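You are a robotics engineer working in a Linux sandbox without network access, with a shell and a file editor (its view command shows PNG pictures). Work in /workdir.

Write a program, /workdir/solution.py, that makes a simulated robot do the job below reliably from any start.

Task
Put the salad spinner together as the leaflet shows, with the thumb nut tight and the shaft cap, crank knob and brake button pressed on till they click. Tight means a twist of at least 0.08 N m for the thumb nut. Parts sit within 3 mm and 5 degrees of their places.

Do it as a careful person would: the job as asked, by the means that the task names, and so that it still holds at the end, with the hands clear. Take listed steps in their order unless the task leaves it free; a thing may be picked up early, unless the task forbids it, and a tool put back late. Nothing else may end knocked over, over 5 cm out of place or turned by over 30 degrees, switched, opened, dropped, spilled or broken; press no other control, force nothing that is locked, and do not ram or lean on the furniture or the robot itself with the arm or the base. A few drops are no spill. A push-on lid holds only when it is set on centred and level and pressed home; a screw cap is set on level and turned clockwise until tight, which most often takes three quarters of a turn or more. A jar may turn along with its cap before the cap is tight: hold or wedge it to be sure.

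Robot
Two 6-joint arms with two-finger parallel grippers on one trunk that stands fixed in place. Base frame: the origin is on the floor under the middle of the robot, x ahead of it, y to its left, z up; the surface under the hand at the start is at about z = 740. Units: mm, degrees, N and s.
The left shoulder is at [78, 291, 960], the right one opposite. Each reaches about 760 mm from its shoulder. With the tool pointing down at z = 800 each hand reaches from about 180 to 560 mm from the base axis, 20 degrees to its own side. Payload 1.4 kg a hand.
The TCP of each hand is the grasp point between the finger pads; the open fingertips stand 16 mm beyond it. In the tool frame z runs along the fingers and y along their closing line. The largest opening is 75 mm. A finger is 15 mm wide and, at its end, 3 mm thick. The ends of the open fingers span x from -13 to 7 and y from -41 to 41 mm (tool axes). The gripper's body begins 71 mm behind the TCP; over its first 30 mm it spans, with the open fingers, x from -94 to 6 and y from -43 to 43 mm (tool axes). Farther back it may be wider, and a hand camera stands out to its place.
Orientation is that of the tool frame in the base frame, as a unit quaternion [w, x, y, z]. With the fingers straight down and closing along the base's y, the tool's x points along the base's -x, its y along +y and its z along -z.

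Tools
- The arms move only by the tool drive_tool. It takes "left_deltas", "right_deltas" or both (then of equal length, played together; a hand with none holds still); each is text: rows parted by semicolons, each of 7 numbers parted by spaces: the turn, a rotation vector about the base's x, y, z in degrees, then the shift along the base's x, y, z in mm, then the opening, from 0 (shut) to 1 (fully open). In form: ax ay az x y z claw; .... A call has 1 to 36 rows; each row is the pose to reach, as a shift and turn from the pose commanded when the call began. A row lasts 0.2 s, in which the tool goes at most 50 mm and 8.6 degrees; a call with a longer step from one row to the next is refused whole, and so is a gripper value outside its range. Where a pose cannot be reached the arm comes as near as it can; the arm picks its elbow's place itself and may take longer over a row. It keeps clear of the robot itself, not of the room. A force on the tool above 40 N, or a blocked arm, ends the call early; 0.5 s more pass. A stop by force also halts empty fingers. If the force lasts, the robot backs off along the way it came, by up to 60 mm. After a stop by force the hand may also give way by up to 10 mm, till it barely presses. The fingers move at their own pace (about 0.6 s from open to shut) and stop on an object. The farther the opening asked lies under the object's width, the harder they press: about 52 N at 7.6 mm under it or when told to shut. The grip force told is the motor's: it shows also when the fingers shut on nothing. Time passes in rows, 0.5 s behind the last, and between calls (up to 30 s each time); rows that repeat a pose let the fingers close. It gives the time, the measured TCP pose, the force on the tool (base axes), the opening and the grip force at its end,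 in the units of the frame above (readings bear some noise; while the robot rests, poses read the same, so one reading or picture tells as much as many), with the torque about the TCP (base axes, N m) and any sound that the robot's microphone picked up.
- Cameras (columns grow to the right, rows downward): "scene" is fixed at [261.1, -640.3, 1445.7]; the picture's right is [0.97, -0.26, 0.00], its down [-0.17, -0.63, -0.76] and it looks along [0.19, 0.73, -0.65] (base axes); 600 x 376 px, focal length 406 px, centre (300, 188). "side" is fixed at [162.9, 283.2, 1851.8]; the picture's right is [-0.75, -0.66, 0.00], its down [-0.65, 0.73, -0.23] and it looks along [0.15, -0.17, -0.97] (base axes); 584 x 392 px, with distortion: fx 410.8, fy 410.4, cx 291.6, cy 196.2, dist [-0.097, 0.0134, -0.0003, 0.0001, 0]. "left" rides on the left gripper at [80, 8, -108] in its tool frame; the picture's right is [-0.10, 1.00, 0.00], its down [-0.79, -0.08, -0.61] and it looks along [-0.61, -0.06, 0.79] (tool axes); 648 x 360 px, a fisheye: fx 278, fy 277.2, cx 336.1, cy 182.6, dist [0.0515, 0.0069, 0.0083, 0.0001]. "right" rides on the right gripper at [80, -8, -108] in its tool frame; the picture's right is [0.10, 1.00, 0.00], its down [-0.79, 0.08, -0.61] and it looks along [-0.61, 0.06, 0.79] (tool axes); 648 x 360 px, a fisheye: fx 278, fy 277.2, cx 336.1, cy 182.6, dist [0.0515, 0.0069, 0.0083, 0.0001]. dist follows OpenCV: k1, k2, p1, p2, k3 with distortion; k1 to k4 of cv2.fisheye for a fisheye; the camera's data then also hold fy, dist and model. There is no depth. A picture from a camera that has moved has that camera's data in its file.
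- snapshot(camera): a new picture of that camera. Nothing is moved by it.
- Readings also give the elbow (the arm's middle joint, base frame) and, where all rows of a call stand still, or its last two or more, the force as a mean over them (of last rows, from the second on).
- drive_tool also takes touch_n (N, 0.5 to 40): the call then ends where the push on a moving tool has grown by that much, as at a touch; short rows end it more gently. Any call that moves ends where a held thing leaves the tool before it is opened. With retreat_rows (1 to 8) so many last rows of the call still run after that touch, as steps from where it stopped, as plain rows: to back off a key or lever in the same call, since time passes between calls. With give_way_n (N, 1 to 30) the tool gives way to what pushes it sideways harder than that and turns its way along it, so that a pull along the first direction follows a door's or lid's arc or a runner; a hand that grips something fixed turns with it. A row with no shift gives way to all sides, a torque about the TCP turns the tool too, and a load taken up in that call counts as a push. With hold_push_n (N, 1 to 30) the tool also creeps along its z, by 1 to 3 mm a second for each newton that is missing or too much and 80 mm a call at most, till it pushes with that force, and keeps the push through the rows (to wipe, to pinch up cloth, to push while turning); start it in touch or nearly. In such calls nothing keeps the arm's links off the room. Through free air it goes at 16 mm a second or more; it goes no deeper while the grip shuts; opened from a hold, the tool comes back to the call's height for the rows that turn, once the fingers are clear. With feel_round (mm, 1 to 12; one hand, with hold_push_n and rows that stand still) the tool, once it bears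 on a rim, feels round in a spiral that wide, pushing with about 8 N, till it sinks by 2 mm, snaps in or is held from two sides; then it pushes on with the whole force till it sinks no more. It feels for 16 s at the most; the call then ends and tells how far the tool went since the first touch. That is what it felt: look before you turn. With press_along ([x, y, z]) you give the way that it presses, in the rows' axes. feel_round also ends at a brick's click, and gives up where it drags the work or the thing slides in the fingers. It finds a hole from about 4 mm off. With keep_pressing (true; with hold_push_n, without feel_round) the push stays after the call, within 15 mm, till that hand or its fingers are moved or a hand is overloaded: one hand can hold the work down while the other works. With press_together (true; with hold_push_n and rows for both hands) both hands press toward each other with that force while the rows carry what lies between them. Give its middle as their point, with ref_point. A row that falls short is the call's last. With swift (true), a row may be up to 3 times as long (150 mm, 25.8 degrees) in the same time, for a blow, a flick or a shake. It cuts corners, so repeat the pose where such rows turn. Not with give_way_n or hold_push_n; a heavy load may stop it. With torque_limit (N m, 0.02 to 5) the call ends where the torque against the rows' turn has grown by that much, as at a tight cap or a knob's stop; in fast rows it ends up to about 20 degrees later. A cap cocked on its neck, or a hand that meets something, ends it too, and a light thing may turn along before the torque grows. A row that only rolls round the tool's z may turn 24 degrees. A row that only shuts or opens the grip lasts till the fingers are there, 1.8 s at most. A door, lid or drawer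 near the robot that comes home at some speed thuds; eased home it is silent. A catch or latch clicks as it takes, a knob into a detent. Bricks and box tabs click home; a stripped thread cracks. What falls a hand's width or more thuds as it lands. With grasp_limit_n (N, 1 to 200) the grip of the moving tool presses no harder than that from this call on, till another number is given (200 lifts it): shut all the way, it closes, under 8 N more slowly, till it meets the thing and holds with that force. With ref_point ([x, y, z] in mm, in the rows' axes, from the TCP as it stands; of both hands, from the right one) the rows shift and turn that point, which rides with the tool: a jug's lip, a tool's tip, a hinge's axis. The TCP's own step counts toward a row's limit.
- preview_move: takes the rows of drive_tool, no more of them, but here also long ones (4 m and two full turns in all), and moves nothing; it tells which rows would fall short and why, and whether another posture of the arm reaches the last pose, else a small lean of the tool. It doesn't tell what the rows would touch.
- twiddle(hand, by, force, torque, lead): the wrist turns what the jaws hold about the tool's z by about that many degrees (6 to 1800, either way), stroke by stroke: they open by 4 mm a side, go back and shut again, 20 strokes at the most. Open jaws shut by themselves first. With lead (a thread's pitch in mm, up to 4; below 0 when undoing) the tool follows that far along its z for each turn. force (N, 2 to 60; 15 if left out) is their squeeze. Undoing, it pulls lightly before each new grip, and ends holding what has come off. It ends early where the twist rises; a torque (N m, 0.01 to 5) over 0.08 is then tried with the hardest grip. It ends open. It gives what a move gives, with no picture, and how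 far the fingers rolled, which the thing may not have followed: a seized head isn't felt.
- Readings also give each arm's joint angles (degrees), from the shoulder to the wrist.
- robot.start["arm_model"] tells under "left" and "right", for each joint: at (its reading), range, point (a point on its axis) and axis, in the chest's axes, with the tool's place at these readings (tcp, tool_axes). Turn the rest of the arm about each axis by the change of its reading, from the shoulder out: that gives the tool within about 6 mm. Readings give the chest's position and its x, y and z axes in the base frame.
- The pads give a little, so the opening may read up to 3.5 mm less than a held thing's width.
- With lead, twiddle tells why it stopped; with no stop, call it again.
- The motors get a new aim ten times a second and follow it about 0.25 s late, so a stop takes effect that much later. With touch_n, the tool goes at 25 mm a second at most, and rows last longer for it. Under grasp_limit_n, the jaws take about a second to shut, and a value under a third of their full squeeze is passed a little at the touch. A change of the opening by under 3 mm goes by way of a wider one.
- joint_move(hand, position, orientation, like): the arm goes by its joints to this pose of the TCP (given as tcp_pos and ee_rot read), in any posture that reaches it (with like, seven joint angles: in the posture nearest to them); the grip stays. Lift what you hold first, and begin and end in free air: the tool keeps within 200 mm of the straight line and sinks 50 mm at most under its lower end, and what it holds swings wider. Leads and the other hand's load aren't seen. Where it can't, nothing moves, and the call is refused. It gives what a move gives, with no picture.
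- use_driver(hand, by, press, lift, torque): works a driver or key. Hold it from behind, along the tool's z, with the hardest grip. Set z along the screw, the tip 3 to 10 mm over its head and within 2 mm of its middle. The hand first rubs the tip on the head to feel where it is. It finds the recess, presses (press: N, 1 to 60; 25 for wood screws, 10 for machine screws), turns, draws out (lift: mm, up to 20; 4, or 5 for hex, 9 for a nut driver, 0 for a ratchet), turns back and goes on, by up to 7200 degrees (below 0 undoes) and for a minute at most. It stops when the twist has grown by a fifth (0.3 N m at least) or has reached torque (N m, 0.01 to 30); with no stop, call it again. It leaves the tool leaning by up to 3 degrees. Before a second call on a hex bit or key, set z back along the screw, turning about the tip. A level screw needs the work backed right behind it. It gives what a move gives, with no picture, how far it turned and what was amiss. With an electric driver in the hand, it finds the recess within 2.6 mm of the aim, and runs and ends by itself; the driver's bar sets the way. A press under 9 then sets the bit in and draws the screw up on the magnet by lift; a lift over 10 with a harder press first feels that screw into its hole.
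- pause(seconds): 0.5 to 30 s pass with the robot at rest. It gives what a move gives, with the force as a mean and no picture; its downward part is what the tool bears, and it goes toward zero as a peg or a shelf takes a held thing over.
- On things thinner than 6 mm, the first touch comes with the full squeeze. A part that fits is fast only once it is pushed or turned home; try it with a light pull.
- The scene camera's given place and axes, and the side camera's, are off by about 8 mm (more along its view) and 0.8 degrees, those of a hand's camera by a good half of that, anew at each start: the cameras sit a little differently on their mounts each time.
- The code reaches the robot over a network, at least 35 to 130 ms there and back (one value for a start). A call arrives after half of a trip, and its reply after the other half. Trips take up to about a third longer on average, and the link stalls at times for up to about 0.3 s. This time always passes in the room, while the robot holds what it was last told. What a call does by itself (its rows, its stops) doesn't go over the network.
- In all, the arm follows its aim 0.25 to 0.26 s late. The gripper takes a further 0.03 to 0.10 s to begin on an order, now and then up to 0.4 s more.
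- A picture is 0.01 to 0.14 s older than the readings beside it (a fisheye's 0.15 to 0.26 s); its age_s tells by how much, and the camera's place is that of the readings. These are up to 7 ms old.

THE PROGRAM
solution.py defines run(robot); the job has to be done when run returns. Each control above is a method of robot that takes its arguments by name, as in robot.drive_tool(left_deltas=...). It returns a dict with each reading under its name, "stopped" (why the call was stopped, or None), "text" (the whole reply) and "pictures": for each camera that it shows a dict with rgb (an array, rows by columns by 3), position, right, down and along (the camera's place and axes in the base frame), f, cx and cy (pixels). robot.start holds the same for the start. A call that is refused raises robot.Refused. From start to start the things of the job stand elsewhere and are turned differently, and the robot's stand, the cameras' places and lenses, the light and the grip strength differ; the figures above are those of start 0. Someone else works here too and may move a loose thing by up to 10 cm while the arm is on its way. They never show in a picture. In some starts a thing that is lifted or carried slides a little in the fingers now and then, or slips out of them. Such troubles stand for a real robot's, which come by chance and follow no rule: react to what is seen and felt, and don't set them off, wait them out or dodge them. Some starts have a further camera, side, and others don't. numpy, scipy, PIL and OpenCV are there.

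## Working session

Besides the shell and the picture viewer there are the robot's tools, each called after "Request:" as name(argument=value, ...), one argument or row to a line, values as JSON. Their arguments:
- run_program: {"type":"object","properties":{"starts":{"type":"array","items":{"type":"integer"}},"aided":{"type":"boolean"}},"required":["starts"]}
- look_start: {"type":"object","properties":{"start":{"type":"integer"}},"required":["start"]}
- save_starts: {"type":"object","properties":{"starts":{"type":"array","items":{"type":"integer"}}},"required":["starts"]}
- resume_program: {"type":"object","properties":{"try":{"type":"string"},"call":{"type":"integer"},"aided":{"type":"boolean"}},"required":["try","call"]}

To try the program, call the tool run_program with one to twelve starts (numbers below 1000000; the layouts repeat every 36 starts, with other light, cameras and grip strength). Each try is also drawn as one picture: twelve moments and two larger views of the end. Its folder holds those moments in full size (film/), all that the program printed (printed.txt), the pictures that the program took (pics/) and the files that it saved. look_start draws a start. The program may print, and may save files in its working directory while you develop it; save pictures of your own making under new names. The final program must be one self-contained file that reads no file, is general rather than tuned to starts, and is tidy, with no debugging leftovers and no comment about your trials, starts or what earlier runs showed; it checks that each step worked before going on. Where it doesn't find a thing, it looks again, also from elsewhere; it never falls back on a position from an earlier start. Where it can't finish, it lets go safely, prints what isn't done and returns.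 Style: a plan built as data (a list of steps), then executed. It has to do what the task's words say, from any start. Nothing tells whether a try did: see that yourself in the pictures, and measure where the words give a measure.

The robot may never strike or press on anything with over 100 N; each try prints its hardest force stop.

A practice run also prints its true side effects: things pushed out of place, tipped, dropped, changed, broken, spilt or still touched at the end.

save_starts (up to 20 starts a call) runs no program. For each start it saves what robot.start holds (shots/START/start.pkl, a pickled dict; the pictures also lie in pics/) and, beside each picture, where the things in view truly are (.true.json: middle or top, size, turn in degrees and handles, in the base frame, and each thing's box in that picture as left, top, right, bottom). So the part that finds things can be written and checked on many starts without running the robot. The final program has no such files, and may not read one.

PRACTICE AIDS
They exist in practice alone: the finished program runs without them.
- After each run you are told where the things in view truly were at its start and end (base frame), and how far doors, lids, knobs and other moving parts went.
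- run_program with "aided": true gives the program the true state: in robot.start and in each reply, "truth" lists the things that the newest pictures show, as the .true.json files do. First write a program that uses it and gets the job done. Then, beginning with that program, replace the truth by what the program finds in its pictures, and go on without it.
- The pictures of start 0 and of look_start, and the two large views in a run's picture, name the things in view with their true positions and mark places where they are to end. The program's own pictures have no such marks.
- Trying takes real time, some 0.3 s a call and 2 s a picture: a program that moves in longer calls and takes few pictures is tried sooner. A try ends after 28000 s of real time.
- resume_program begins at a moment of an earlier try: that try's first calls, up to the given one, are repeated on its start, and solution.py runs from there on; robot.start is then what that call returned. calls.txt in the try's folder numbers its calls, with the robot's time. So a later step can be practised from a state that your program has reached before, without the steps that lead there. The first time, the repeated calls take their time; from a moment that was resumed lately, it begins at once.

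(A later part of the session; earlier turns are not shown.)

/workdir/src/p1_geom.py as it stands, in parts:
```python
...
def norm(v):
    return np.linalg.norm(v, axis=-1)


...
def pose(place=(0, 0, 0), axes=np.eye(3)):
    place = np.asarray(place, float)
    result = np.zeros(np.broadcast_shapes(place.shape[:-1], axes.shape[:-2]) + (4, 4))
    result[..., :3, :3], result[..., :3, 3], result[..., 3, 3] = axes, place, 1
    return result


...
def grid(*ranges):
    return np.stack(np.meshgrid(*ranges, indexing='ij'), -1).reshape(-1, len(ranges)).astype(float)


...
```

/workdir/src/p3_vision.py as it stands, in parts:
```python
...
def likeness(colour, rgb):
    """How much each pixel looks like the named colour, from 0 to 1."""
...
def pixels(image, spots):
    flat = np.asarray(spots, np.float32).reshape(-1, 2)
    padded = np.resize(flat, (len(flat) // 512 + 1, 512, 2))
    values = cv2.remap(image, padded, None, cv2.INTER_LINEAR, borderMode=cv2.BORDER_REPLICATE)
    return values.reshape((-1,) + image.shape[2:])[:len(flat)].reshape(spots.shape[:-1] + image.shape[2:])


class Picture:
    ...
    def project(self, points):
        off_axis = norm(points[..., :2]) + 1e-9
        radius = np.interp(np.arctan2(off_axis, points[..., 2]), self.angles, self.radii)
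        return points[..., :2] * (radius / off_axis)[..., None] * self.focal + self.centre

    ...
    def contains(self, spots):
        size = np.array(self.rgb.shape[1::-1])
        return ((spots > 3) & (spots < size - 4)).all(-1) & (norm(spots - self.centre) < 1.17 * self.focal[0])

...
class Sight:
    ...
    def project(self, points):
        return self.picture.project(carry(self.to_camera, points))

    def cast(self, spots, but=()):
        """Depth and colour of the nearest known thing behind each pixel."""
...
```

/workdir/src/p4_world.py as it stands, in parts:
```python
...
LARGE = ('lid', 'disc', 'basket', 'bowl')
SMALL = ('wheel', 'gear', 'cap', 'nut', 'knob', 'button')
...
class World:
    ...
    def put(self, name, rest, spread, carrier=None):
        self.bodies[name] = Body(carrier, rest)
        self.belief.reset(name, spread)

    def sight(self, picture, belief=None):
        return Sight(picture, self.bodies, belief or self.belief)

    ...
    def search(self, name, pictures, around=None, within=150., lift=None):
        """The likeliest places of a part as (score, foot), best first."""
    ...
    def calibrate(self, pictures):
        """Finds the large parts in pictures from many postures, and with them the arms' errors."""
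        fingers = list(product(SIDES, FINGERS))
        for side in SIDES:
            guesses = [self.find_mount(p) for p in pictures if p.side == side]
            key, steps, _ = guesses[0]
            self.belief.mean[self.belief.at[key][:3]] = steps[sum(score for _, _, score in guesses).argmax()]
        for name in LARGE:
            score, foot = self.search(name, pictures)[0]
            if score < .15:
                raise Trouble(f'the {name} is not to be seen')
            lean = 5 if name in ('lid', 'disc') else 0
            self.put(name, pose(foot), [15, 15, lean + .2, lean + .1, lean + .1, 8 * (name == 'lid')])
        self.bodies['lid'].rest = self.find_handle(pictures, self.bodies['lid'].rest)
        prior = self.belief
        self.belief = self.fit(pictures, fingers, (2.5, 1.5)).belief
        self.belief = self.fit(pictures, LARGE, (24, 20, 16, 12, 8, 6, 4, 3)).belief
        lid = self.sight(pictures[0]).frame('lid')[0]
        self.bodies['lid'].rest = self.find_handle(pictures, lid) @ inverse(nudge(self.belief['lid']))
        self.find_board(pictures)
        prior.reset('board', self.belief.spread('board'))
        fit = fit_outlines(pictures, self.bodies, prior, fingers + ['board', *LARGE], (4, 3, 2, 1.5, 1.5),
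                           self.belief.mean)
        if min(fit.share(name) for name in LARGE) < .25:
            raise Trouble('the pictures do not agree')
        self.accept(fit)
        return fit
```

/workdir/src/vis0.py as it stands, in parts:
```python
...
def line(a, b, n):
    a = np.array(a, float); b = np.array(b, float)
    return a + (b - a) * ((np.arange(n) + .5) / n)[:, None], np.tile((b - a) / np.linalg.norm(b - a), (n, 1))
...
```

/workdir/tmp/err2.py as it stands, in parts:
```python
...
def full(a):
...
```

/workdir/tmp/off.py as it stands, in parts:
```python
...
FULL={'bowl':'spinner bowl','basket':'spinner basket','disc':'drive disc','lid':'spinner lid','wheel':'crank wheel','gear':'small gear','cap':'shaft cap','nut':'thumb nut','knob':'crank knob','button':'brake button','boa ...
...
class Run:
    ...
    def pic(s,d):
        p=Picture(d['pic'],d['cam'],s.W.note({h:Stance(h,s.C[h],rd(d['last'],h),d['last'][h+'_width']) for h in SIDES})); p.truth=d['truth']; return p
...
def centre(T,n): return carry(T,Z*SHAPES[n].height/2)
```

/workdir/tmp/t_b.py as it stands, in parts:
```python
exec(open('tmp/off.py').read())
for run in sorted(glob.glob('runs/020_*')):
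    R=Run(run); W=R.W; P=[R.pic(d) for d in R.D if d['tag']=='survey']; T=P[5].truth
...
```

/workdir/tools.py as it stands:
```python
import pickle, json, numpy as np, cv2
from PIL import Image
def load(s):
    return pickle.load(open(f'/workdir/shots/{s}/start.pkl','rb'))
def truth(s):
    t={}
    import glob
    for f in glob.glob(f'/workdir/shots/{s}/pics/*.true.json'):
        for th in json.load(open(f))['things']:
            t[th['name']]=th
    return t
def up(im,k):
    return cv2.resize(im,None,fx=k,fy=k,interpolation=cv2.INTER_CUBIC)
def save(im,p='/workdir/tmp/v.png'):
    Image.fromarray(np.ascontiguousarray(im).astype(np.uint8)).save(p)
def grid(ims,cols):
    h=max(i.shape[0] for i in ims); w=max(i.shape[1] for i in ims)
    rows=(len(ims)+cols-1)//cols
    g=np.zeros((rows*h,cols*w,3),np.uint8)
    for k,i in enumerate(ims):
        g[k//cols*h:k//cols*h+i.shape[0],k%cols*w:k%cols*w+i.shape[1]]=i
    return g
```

View /workdir/tmp/v.png

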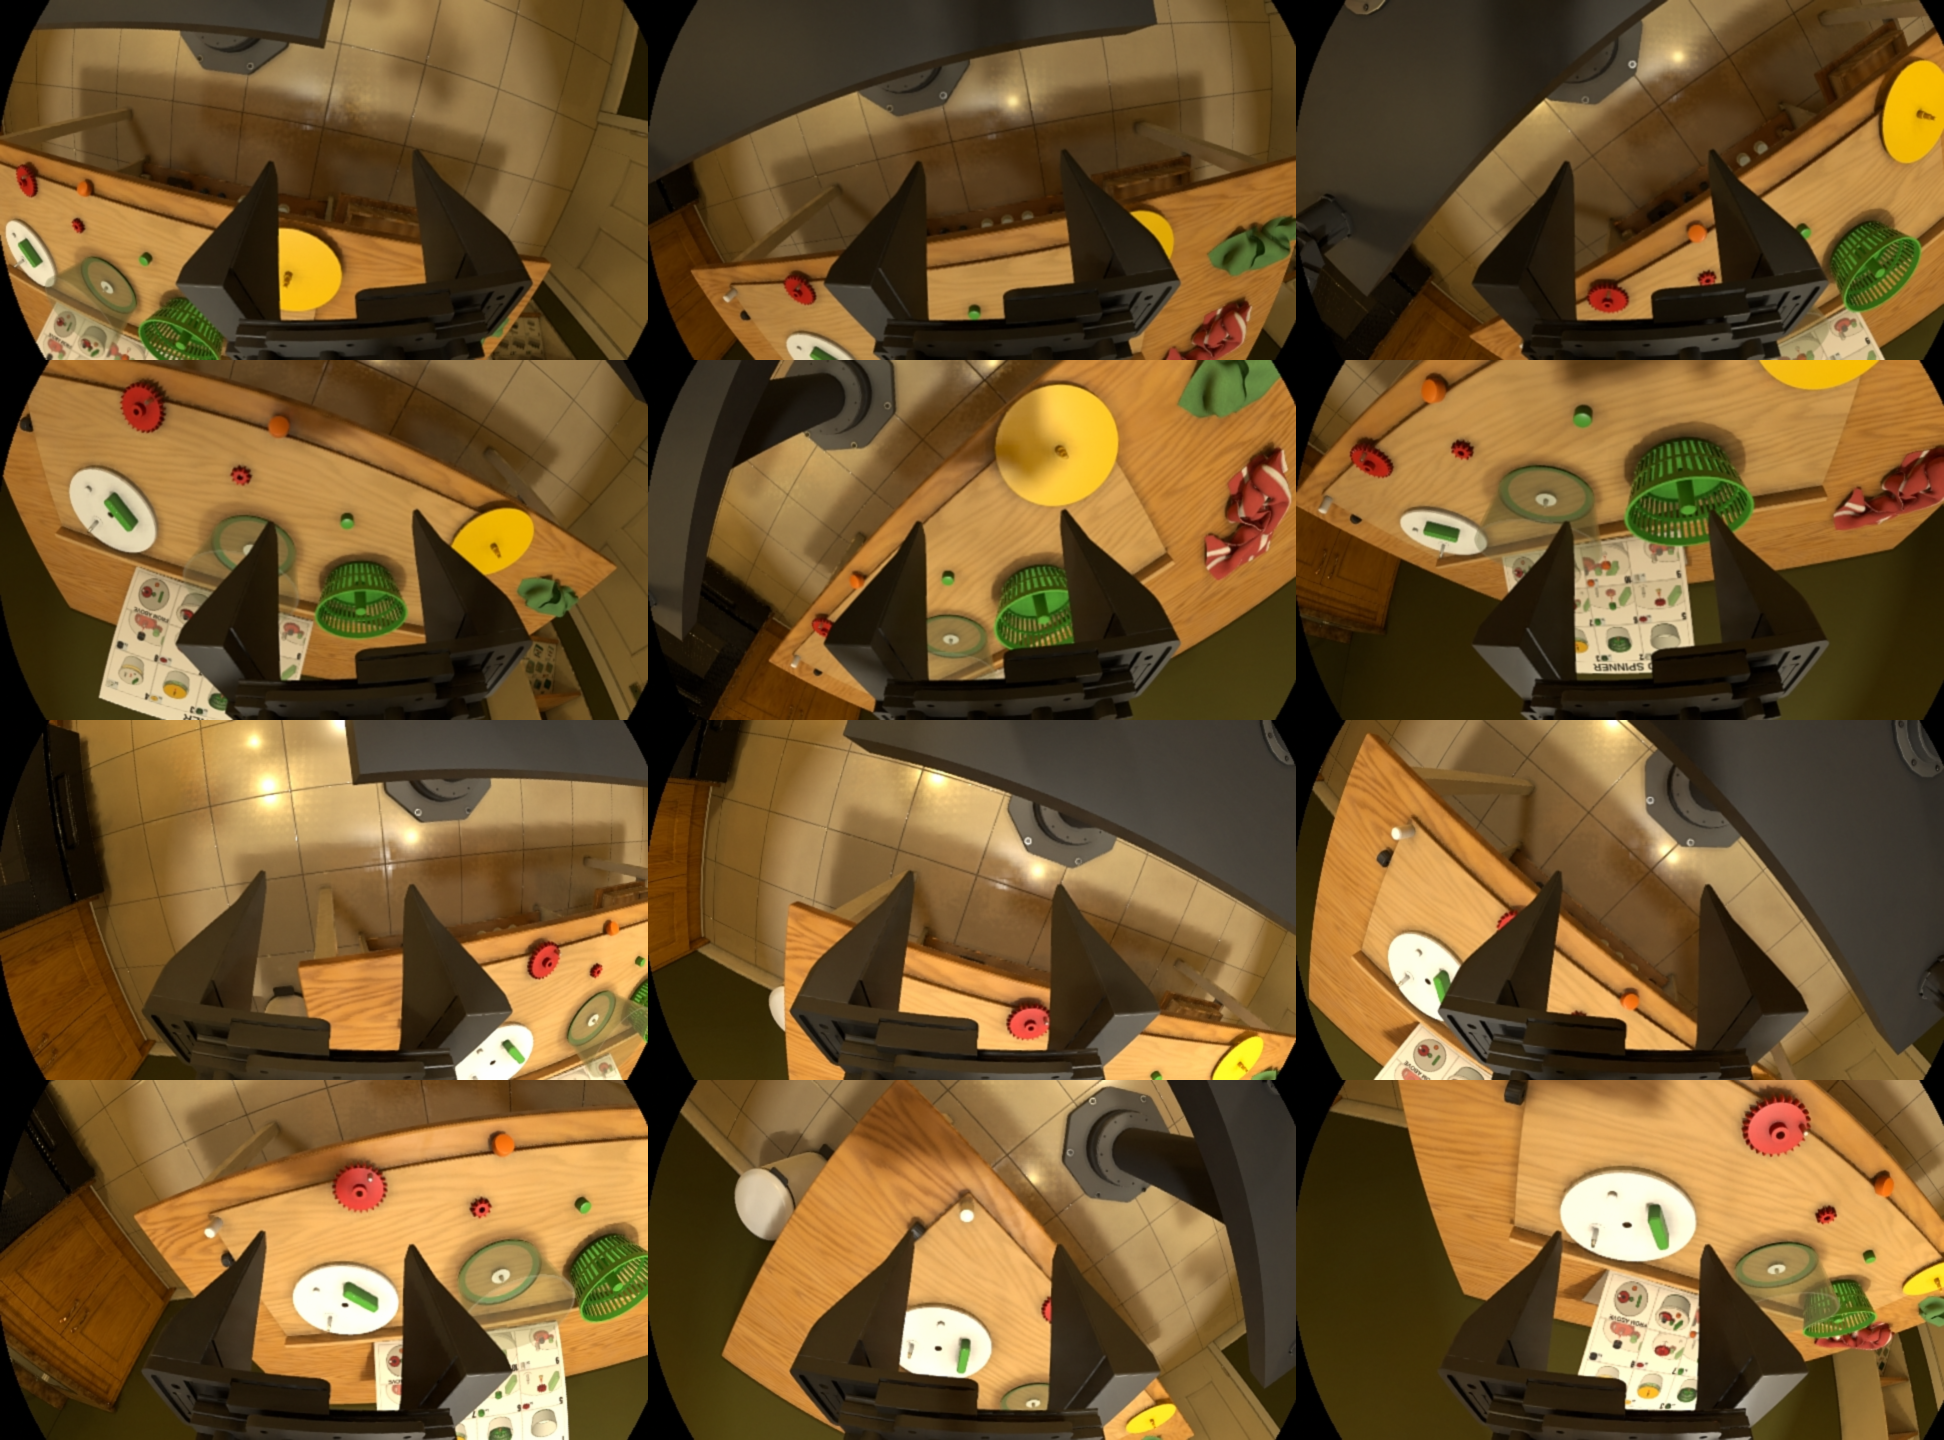

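```bash
cd /workdir && sed -i 's/if score < .15:/if score < .1:/' src/p4_world.py && cat > tmp/t_s.py <<'E'
exec(open('tmp/off.py').read())
import copy
for run in sorted(glob.glob('runs/020_*')):
    R=Run(run); W=R.W; P=[R.pic(d) for d in R.D if d['tag']=='survey']; T=P[5].truth
    f=W.calibrate(P)
    off=np.mean([centre(W.bodies[n].rest,n)-T[FULL[n]]['centre'] for n in LARGE],0)*[1,1,0]
    out=[]; t=time.time()
    for name in SMALL:
        f=W.search(name,P); tr=[p.truth[FULL[name]] for p in P if FULL[name] in p.truth][-1]
        out.append('%s %s %s'%(name,[round(float(s),2) for s,_ in f[:2]],(f[0][1][:2]-tr['centre'][:2]-off[:2]).round()))
        W.put(name,pose(f[0][1]),[4,4,1,1,1,0])
    print(run[-2:],'%.1f'%(time.time()-t),off[:2],*out)
    pickle.dump((W.belief,W.bodies,W.stances,W.count,off),open('tmp/w%s.pkl'%run[-2:],'wb'))
E
python3 tmp/t_s.py
```

```text
Traceback (most recent call last):
  File "/workdir/tmp/t_s.py", line 9, in <module>
    f=W.search(name,P); tr=[p.truth[FULL[name]] for p in P if FULL[name] in p.truth][-1]
  File "/workdir/src/p4_world.py", line 109, in search
    for like, seen, sharpness in self.overhead(pictures, COLOUR[name], xs, ys,
                                 ~~~~~~~~~~~~~^^^^^^^^^^^^^^^^^^^^^^^^^^^^^^^^
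  File "/workdir/src/p4_world.py", line 80, in overhead
    sight = self.sight(picture)
  File "/workdir/src/p4_world.py", line 70, in sight
    return Sight(picture, self.bodies, belief or self.belief)
  File "/workdir/src/p3_vision.py", line 177, in __init__
    self.frames = {side: stance.frame(belief) for side, stance in picture.stances.items()}
                         ~~~~~~~~~~~~^^^^^^^^
  File "/workdir/src/p3_vision.py", line 152, in frame
    joints = self.joints + belief[side, 'zero'] + belief[side, 'sag'] * self.torques + belief[self.stray]
                                                                                       ~~~~~~^^^^^^^^^^^^
  File "/workdir/src/p3_vision.py", line 99, in __getitem__
    return self.mean[self.at[key]]
                     ~~~~~~~^^^^^
KeyError: ('stray', 1)
```

```bash
cd /workdir && python3 - <<'E'
import re
p='src/p3_vision.py'; s=open(p).read()
s=s.replace("""        joints = self.joints + belief[side, 'zero'] + belief[side, 'sag'] * self.torques + belief[self.stray]
        twists = self.chain.twists(joints)[0]
        twists[:3] += np.cross(belief[side, 'base'], twists[3:].T).T
        slopes[:, belief.at[side, 'zero']] = slopes[:, belief.at[self.stray]] = twists
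""","""        offsets = [key for key in ((side, 'zero'), self.stray) if key in belief.at]
        joints = self.joints + belief[side, 'sag'] * self.torques + sum(belief[key] for key in offsets)
        twists = self.chain.twists(joints)[0]
        twists[:3] += np.cross(belief[side, 'base'], twists[3:].T).T
        for key in offsets:
            slopes[:, belief.at[key]] = twists
""")
open(p,'w').write(s)
E
python3 tmp/t_s.py
```

```text
38 2.3 [-1.93  0.3 ] wheel [0.91, 0.32] [-3. -0.] gear [0.91, 0.53] [-2.  2.] cap [0.89, 0.53] [-3. -0.] nut [0.72, 0.17] [ 0. -0.] knob [0.83, 0.4] [-3. -0.] button [0.72, 0.37] [-3.  1.]
39 2.4 [ 2.3  -1.97] wheel [0.94, 0.29] [ 3. -1.] gear [0.7, 0.7] [  22. -352.] cap [0.94, 0.54] [-1.  2.] nut [0.87, 0.32] [-2. -1.] knob [0.89, 0.38] [-2.  2.] button [0.78, 0.31] [-4.  3.]
40 2.4 [-1.83 -3.35] wheel [0.91, 0.3] [-1. -0.] gear [0.86, 0.58] [-1. -0.] cap [0.92, 0.62] [-0.  1.] nut [0.82, 0.36] [-1. -1.] knob [0.89, 0.45] [ 2. -1.] button [0.72, 0.35] [-1. -1.]
46 2.4 [-4.4  -5.25] wheel [0.95, 0.31] [-1.  2.] gear [0.89, 0.5] [0. 2.] cap [0.89, 0.56] [ 0. -2.] nut [0.82, 0.36] [-3. -2.] knob [0.83, 0.3] [-2. -1.] button [0.56, 0.28] [ 0. -4.]
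47 2.2 [ 1.36 -2.86] wheel [0.95, 0.28] [-1.  0.] gear [0.93, 0.48] [0. 0.] cap [0.92, 0.57] [-2. -1.] nut [0.82, 0.26] [-2. -1.] knob [0.9, 0.29] [-2. -2.] button [0.82, 0.32] [-1.  2.]
56 2.3 [-5.53  2.18] wheel [0.9, 0.28] [-1. -3.] gear [0.82, 0.53] [1. 0.] cap [0.94, 0.56] [1. 0.] nut [0.78, 0.33] [-1. -3.] knob [0.84, 0.45] [-1. -1.] button [0.64, 0.27] [-2.  0.]
64 2.4 [-2.89  6.05] wheel [0.91, 0.3] [-5.  3.] gear [0.91, 0.53] [0. 1.] cap [0.89, 0.54] [-1. -1.] nut [0.84, 0.27] [-1.  1.] knob [0.71, 0.37] [-1. -0.] button [0.67, 0.34] [-4. -2.]
68 2.8 [-3.41 -5.3 ] wheel [0.92, 0.26] [-0. -1.] gear [0.9, 0.51] [-0.  0.] cap [0.9, 0.47] [-0. -1.] nut [0.76, 0.39] [-2. -1.] knob [0.78, 0.34] [-1.  1.] button [0.39, 0.35] [  -6. -194.]
```

```bash
cd /workdir && cat > tmp/t_s2.py <<'E'
exec(open('tmp/off.py').read())
ims=[]
for run in sorted(glob.glob('runs/020_*')):
    R=Run(run); W=R.W; P=[R.pic(d) for d in R.D if d['tag']=='survey']
    W.belief,W.bodies,W.stances,W.count,off=pickle.load(open('tmp/w%s.pkl'%run[-2:],'rb'))
    for name in ('gear','button'):
        tr=[p.truth[FULL[name]] for p in P if FULL[name] in p.truth][-1]
        print(run[-2:],name,tr['centre'],W.bodies['board'].rest[:2,3].round(),[(round(float(s),2),f.round()) for s,f in W.search(name,P)])
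    if run[-2:] in('68','46'):
        for i in (5,9,11): ims+= [P[i].rgb, np.dstack([likeness('orange',P[i].rgb)*255]*3)]
save(cv2.resize(tools.grid(ims,4),None,fx=.7,fy=.7,interpolation=cv2.INTER_AREA))
E
python3 tmp/t_s2.py
```

```text
38 gear [392.0, 199.0, 758.0] [445.  12.] [(0.91, array([389., 201., 752.])), (0.53, array([566., 612., 740.])), (0.42, array([629., 591., 740.]))]
38 button [266.0, -17.0, 747.0] [445.  12.] [(0.72, array([262., -16., 740.])), (0.37, array([604., 584., 740.])), (0.3, array([ 268., -130.,  740.]))]
39 gear [269.0, 115.0, 755.0] [449.  10.] [(0.71, array([ 294., -239.,  752.])), (0.7, array([ 291., -275.,  752.])), (0.67, array([270., 112., 740.]))]
39 button [306.0, -130.0, 759.0] [449.  10.] [(0.78, array([ 305., -129.,  752.])), (0.31, array([ 272., -288.,  740.])), (0.28, array([608., 585., 740.]))]
40 gear [275.0, 228.0, 754.0] [445.   9.] [(0.86, array([272., 225., 740.])), (0.58, array([566., 609., 740.])), (0.36, array([629., 588., 740.]))]
40 button [391.0, 156.0, 759.0] [445.   9.] [(0.72, array([388., 152., 752.])), (0.35, array([271., -16., 740.])), (0.34, array([256., -55., 740.]))]
46 gear [341.0, 153.0, 758.0] [492.  57.] [(0.89, array([337., 150., 752.])), (0.5, array([613., 657., 740.])), (0.44, array([373., -36., 752.]))]
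46 button [322.0, 77.0, 753.0] [492.  57.] [(0.56, array([318.,  68., 740.])), (0.28, array([651., 629., 740.])), (0.26, array([ 297., -520.,  740.]))]
47 gear [443.0, 267.0, 758.0] [498. 108.] [(0.93, array([444., 264., 752.])), (0.48, array([618., 708., 740.])), (0.43, array([369.,  36., 752.]))]
47 button [386.0, 162.0, 759.0] [498. 108.] [(0.82, array([386., 161., 752.])), (0.32, array([662., 680., 740.])), (0.25, array([437., 257., 752.]))]
56 gear [386.0, -48.0, 758.0] [491.  14.] [(0.82, array([381., -46., 752.])), (0.53, array([612., 611., 740.])), (0.46, array([ 405., -418.,  740.]))]
56 button [373.0, 236.0, 759.0] [491.  14.] [(0.64, array([365., 238., 752.])), (0.27, array([656., 586., 740.])), (0.23, array([ 374., -443.,  740.]))]
64 gear [439.0, 77.0, 758.0] [544.  18.] [(0.91, array([436.,  84., 752.])), (0.53, array([661., 618., 740.])), (0.39, array([ 502., -144.,  752.]))]
64 button [343.0, 64.0, 747.0] [544.  18.] [(0.67, array([336.,  68., 740.])), (0.34, array([702., 593., 740.])), (0.22, array([732., 530., 740.]))]
68 gear [504.0, 20.0, 758.0] [593.  57.] [(0.9, array([501.,  15., 752.])), (0.51, array([714., 654., 740.])), (0.39, array([ 438., -111.,  752.]))]
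68 button [422.0, 51.0, 753.0] [593.  57.] [(0.39, array([ 413., -148.,  740.])), (0.35, array([758., 629., 740.])), (0.3, array([413.,  47., 740.]))]
```

View /workdir/tmp/v.png

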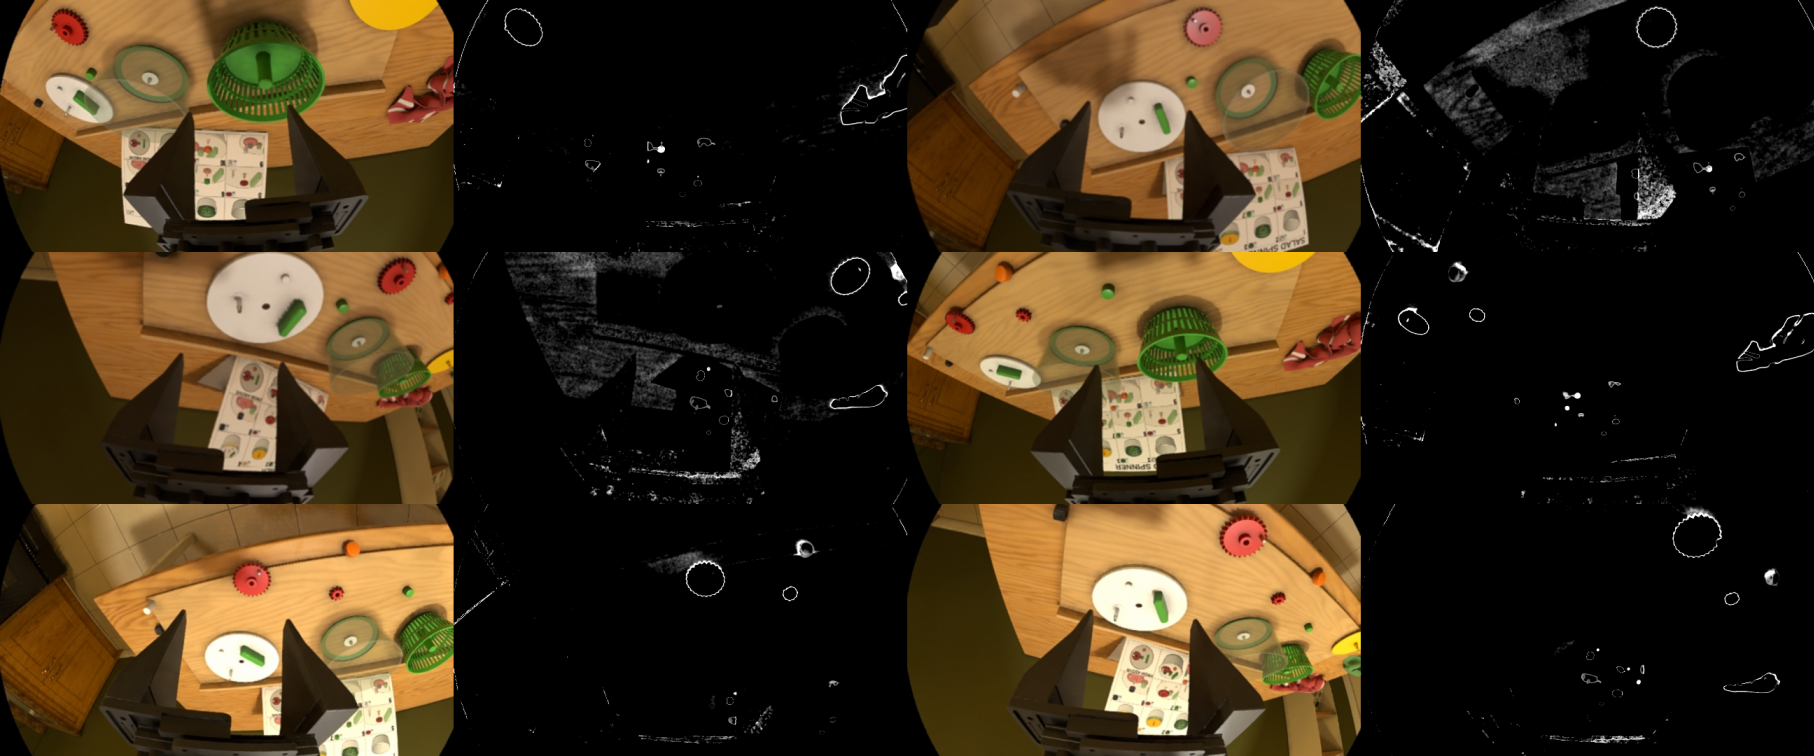

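```bash
cd /workdir && cat > tmp/t_c.py <<'E'
exec(open('tmp/off.py').read())
def ab(rgb):
    l=np.log(rgb+8)-WOOD; return np.c_[l[:,0]-l[:,1],l[:,1]-l[:,2]]
can=np.full((600,1000,3),255,np.uint8)
def plot(v,c):
    for a,b in v: 
        x,y=int(200+a*500),int(300-b*300)
        if 0<=x<1000 and 0<=y<600: can[y,x]=c
rng=np.random.default_rng(0)
for run in sorted(glob.glob('runs/020_*')):
    R=Run(run); W=R.W; P=[R.pic(d) for d in R.D]
    W.belief,W.bodies,W.stances,W.count,off=pickle.load(open('tmp/w%s.pkl'%run[-2:],'rb'))
    o=[]
    for p in P:
        S=W.sight(p); b=W.bodies['board'].rest[:3,3]
        for nm,pts,col in (('board',b+np.c_[rng.uniform(-150,100,300),rng.uniform(-400,400,300),np.zeros(300)],(160,160,160)),('table',b+np.c_[rng.uniform(-200,-175,150),rng.uniform(-500,500,150),np.full(150,-12)],(0,0,255))):
            uv=S.project(pts); ok=p.contains(uv)&(S.cast(uv,['board'])[0]>1e4)
            if ok.sum()>20:
                v=ab(pixels(p.rgb,uv[ok])); plot(v[:60],col); o.append((p.side,nm,np.median(v,0)))
    print(run[-2:],*[(h,nm,np.median([v for s,n,v in o if s==h and n==nm],0),np.std([v for s,n,v in o if s==h and n==nm],0)) for h in SIDES for nm in('board','table')])
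    for p in P:
        S=W.sight(p)
        for n,col in(('button',(255,120,0)),('gear',(200,0,0)),('wheel',(200,0,100))):
            if FULL[n] not in p.truth: continue
            c=np.array(p.truth[FULL[n]]['centre'])+off
            uv=S.project(c+rng.uniform(-4.5,4.5,(40,3))); ok=p.contains(uv)&(S.cast(uv,['board',n])[0]>1e4)
            if ok.sum()>10 and norm(S.eye-c)<400: plot(ab(pixels(p.rgb,uv[ok])),col)
for a in np.arange(-.2,1.7,.2): cv2.line(can,(int(200+a*500),590),(int(200+a*500),600),(0,0,0)); cv2.putText(can,'%.1f'%a,(int(190+a*500),585),0,.4,(0,0,0))
for b in np.arange(-.8,1,.2): cv2.putText(can,'%.1f'%b,(5,int(304-b*300)),0,.4,(0,0,0))
save(cv2.erode(can,np.ones((2,2))))
E
python3 tmp/t_c.py | sed 's/array//g'
```

```text
38 ('left', 'board', ([0.03, 0.01]), ([0.02, 0.01])) ('left', 'table', ([0.12, 0.21]), ([0.01, 0.04])) ('right', 'board', ([0.01, 0.  ]), ([0.02, 0.01])) ('right', 'table', ([0.12, 0.21]), ([0.04, 0.07]))
39 ('left', 'board', ([-0.03, -0.06]), ([0.02, 0.01])) ('left', 'table', ([0.08, 0.12]), ([0.01, 0.03])) ('right', 'board', ([-0.01, -0.07]), ([0.01, 0.01])) ('right', 'table', ([0.09, 0.11]), ([0.02, 0.03]))
40 ('left', 'board', ([-0.05, -0.04]), ([0.02, 0.01])) ('left', 'table', ([0.06, 0.16]), ([0.02, 0.06])) ('right', 'board', ([-0.05, -0.05]), ([0.01, 0.01])) ('right', 'table', ([0.05, 0.14]), ([0.02, 0.05]))
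46 ('left', 'board', ([ 0.02, -0.02]), ([0.01, 0.01])) ('left', 'table', ([0.12, 0.18]), ([0.01, 0.02])) ('right', 'board', ([ 0.04, -0.02]), ([0.  , 0.01])) ('right', 'table', ([0.14, 0.18]), ([0.01, 0.03]))
47 ('left', 'board', ([0.02, 0.  ]), ([0.02, 0.01])) ('left', 'table', ([0.12, 0.2 ]), ([0.01, 0.04])) ('right', 'board', ([-0.01, -0.04]), ([0.  , 0.01])) ('right', 'table', ([0.08, 0.13]), ([0.03, 0.04]))
56 ('left', 'board', ([-0.03, -0.  ]), ([0.02, 0.01])) ('left', 'table', ([0.06, 0.19]), ([0.01, 0.03])) ('right', 'board', ([-0.04, -0.01]), ([0.  , 0.01])) ('right', 'table', ([0.04, 0.19]), ([0.02, 0.04]))
64 ('left', 'board', ([0.03, 0.07]), ([0.02, 0.01])) ('left', 'table', ([0.13, 0.27]), ([0.01, 0.04])) ('right', 'board', ([0.02, 0.04]), ([0.  , 0.01])) ('right', 'table', ([0.11, 0.24]), ([0.02, 0.04]))
68 ('left', 'board', ([-0.  ,  0.04]), ([0.02, 0.01])) ('left', 'table', ([0.12, 0.27]), ([0.01, 0.03])) ('right', 'board', ([-0.01, -0.01]), ([0.02, 0.01])) ('right', 'table', ([0.08, 0.17]), ([0.03, 0.05]))
```

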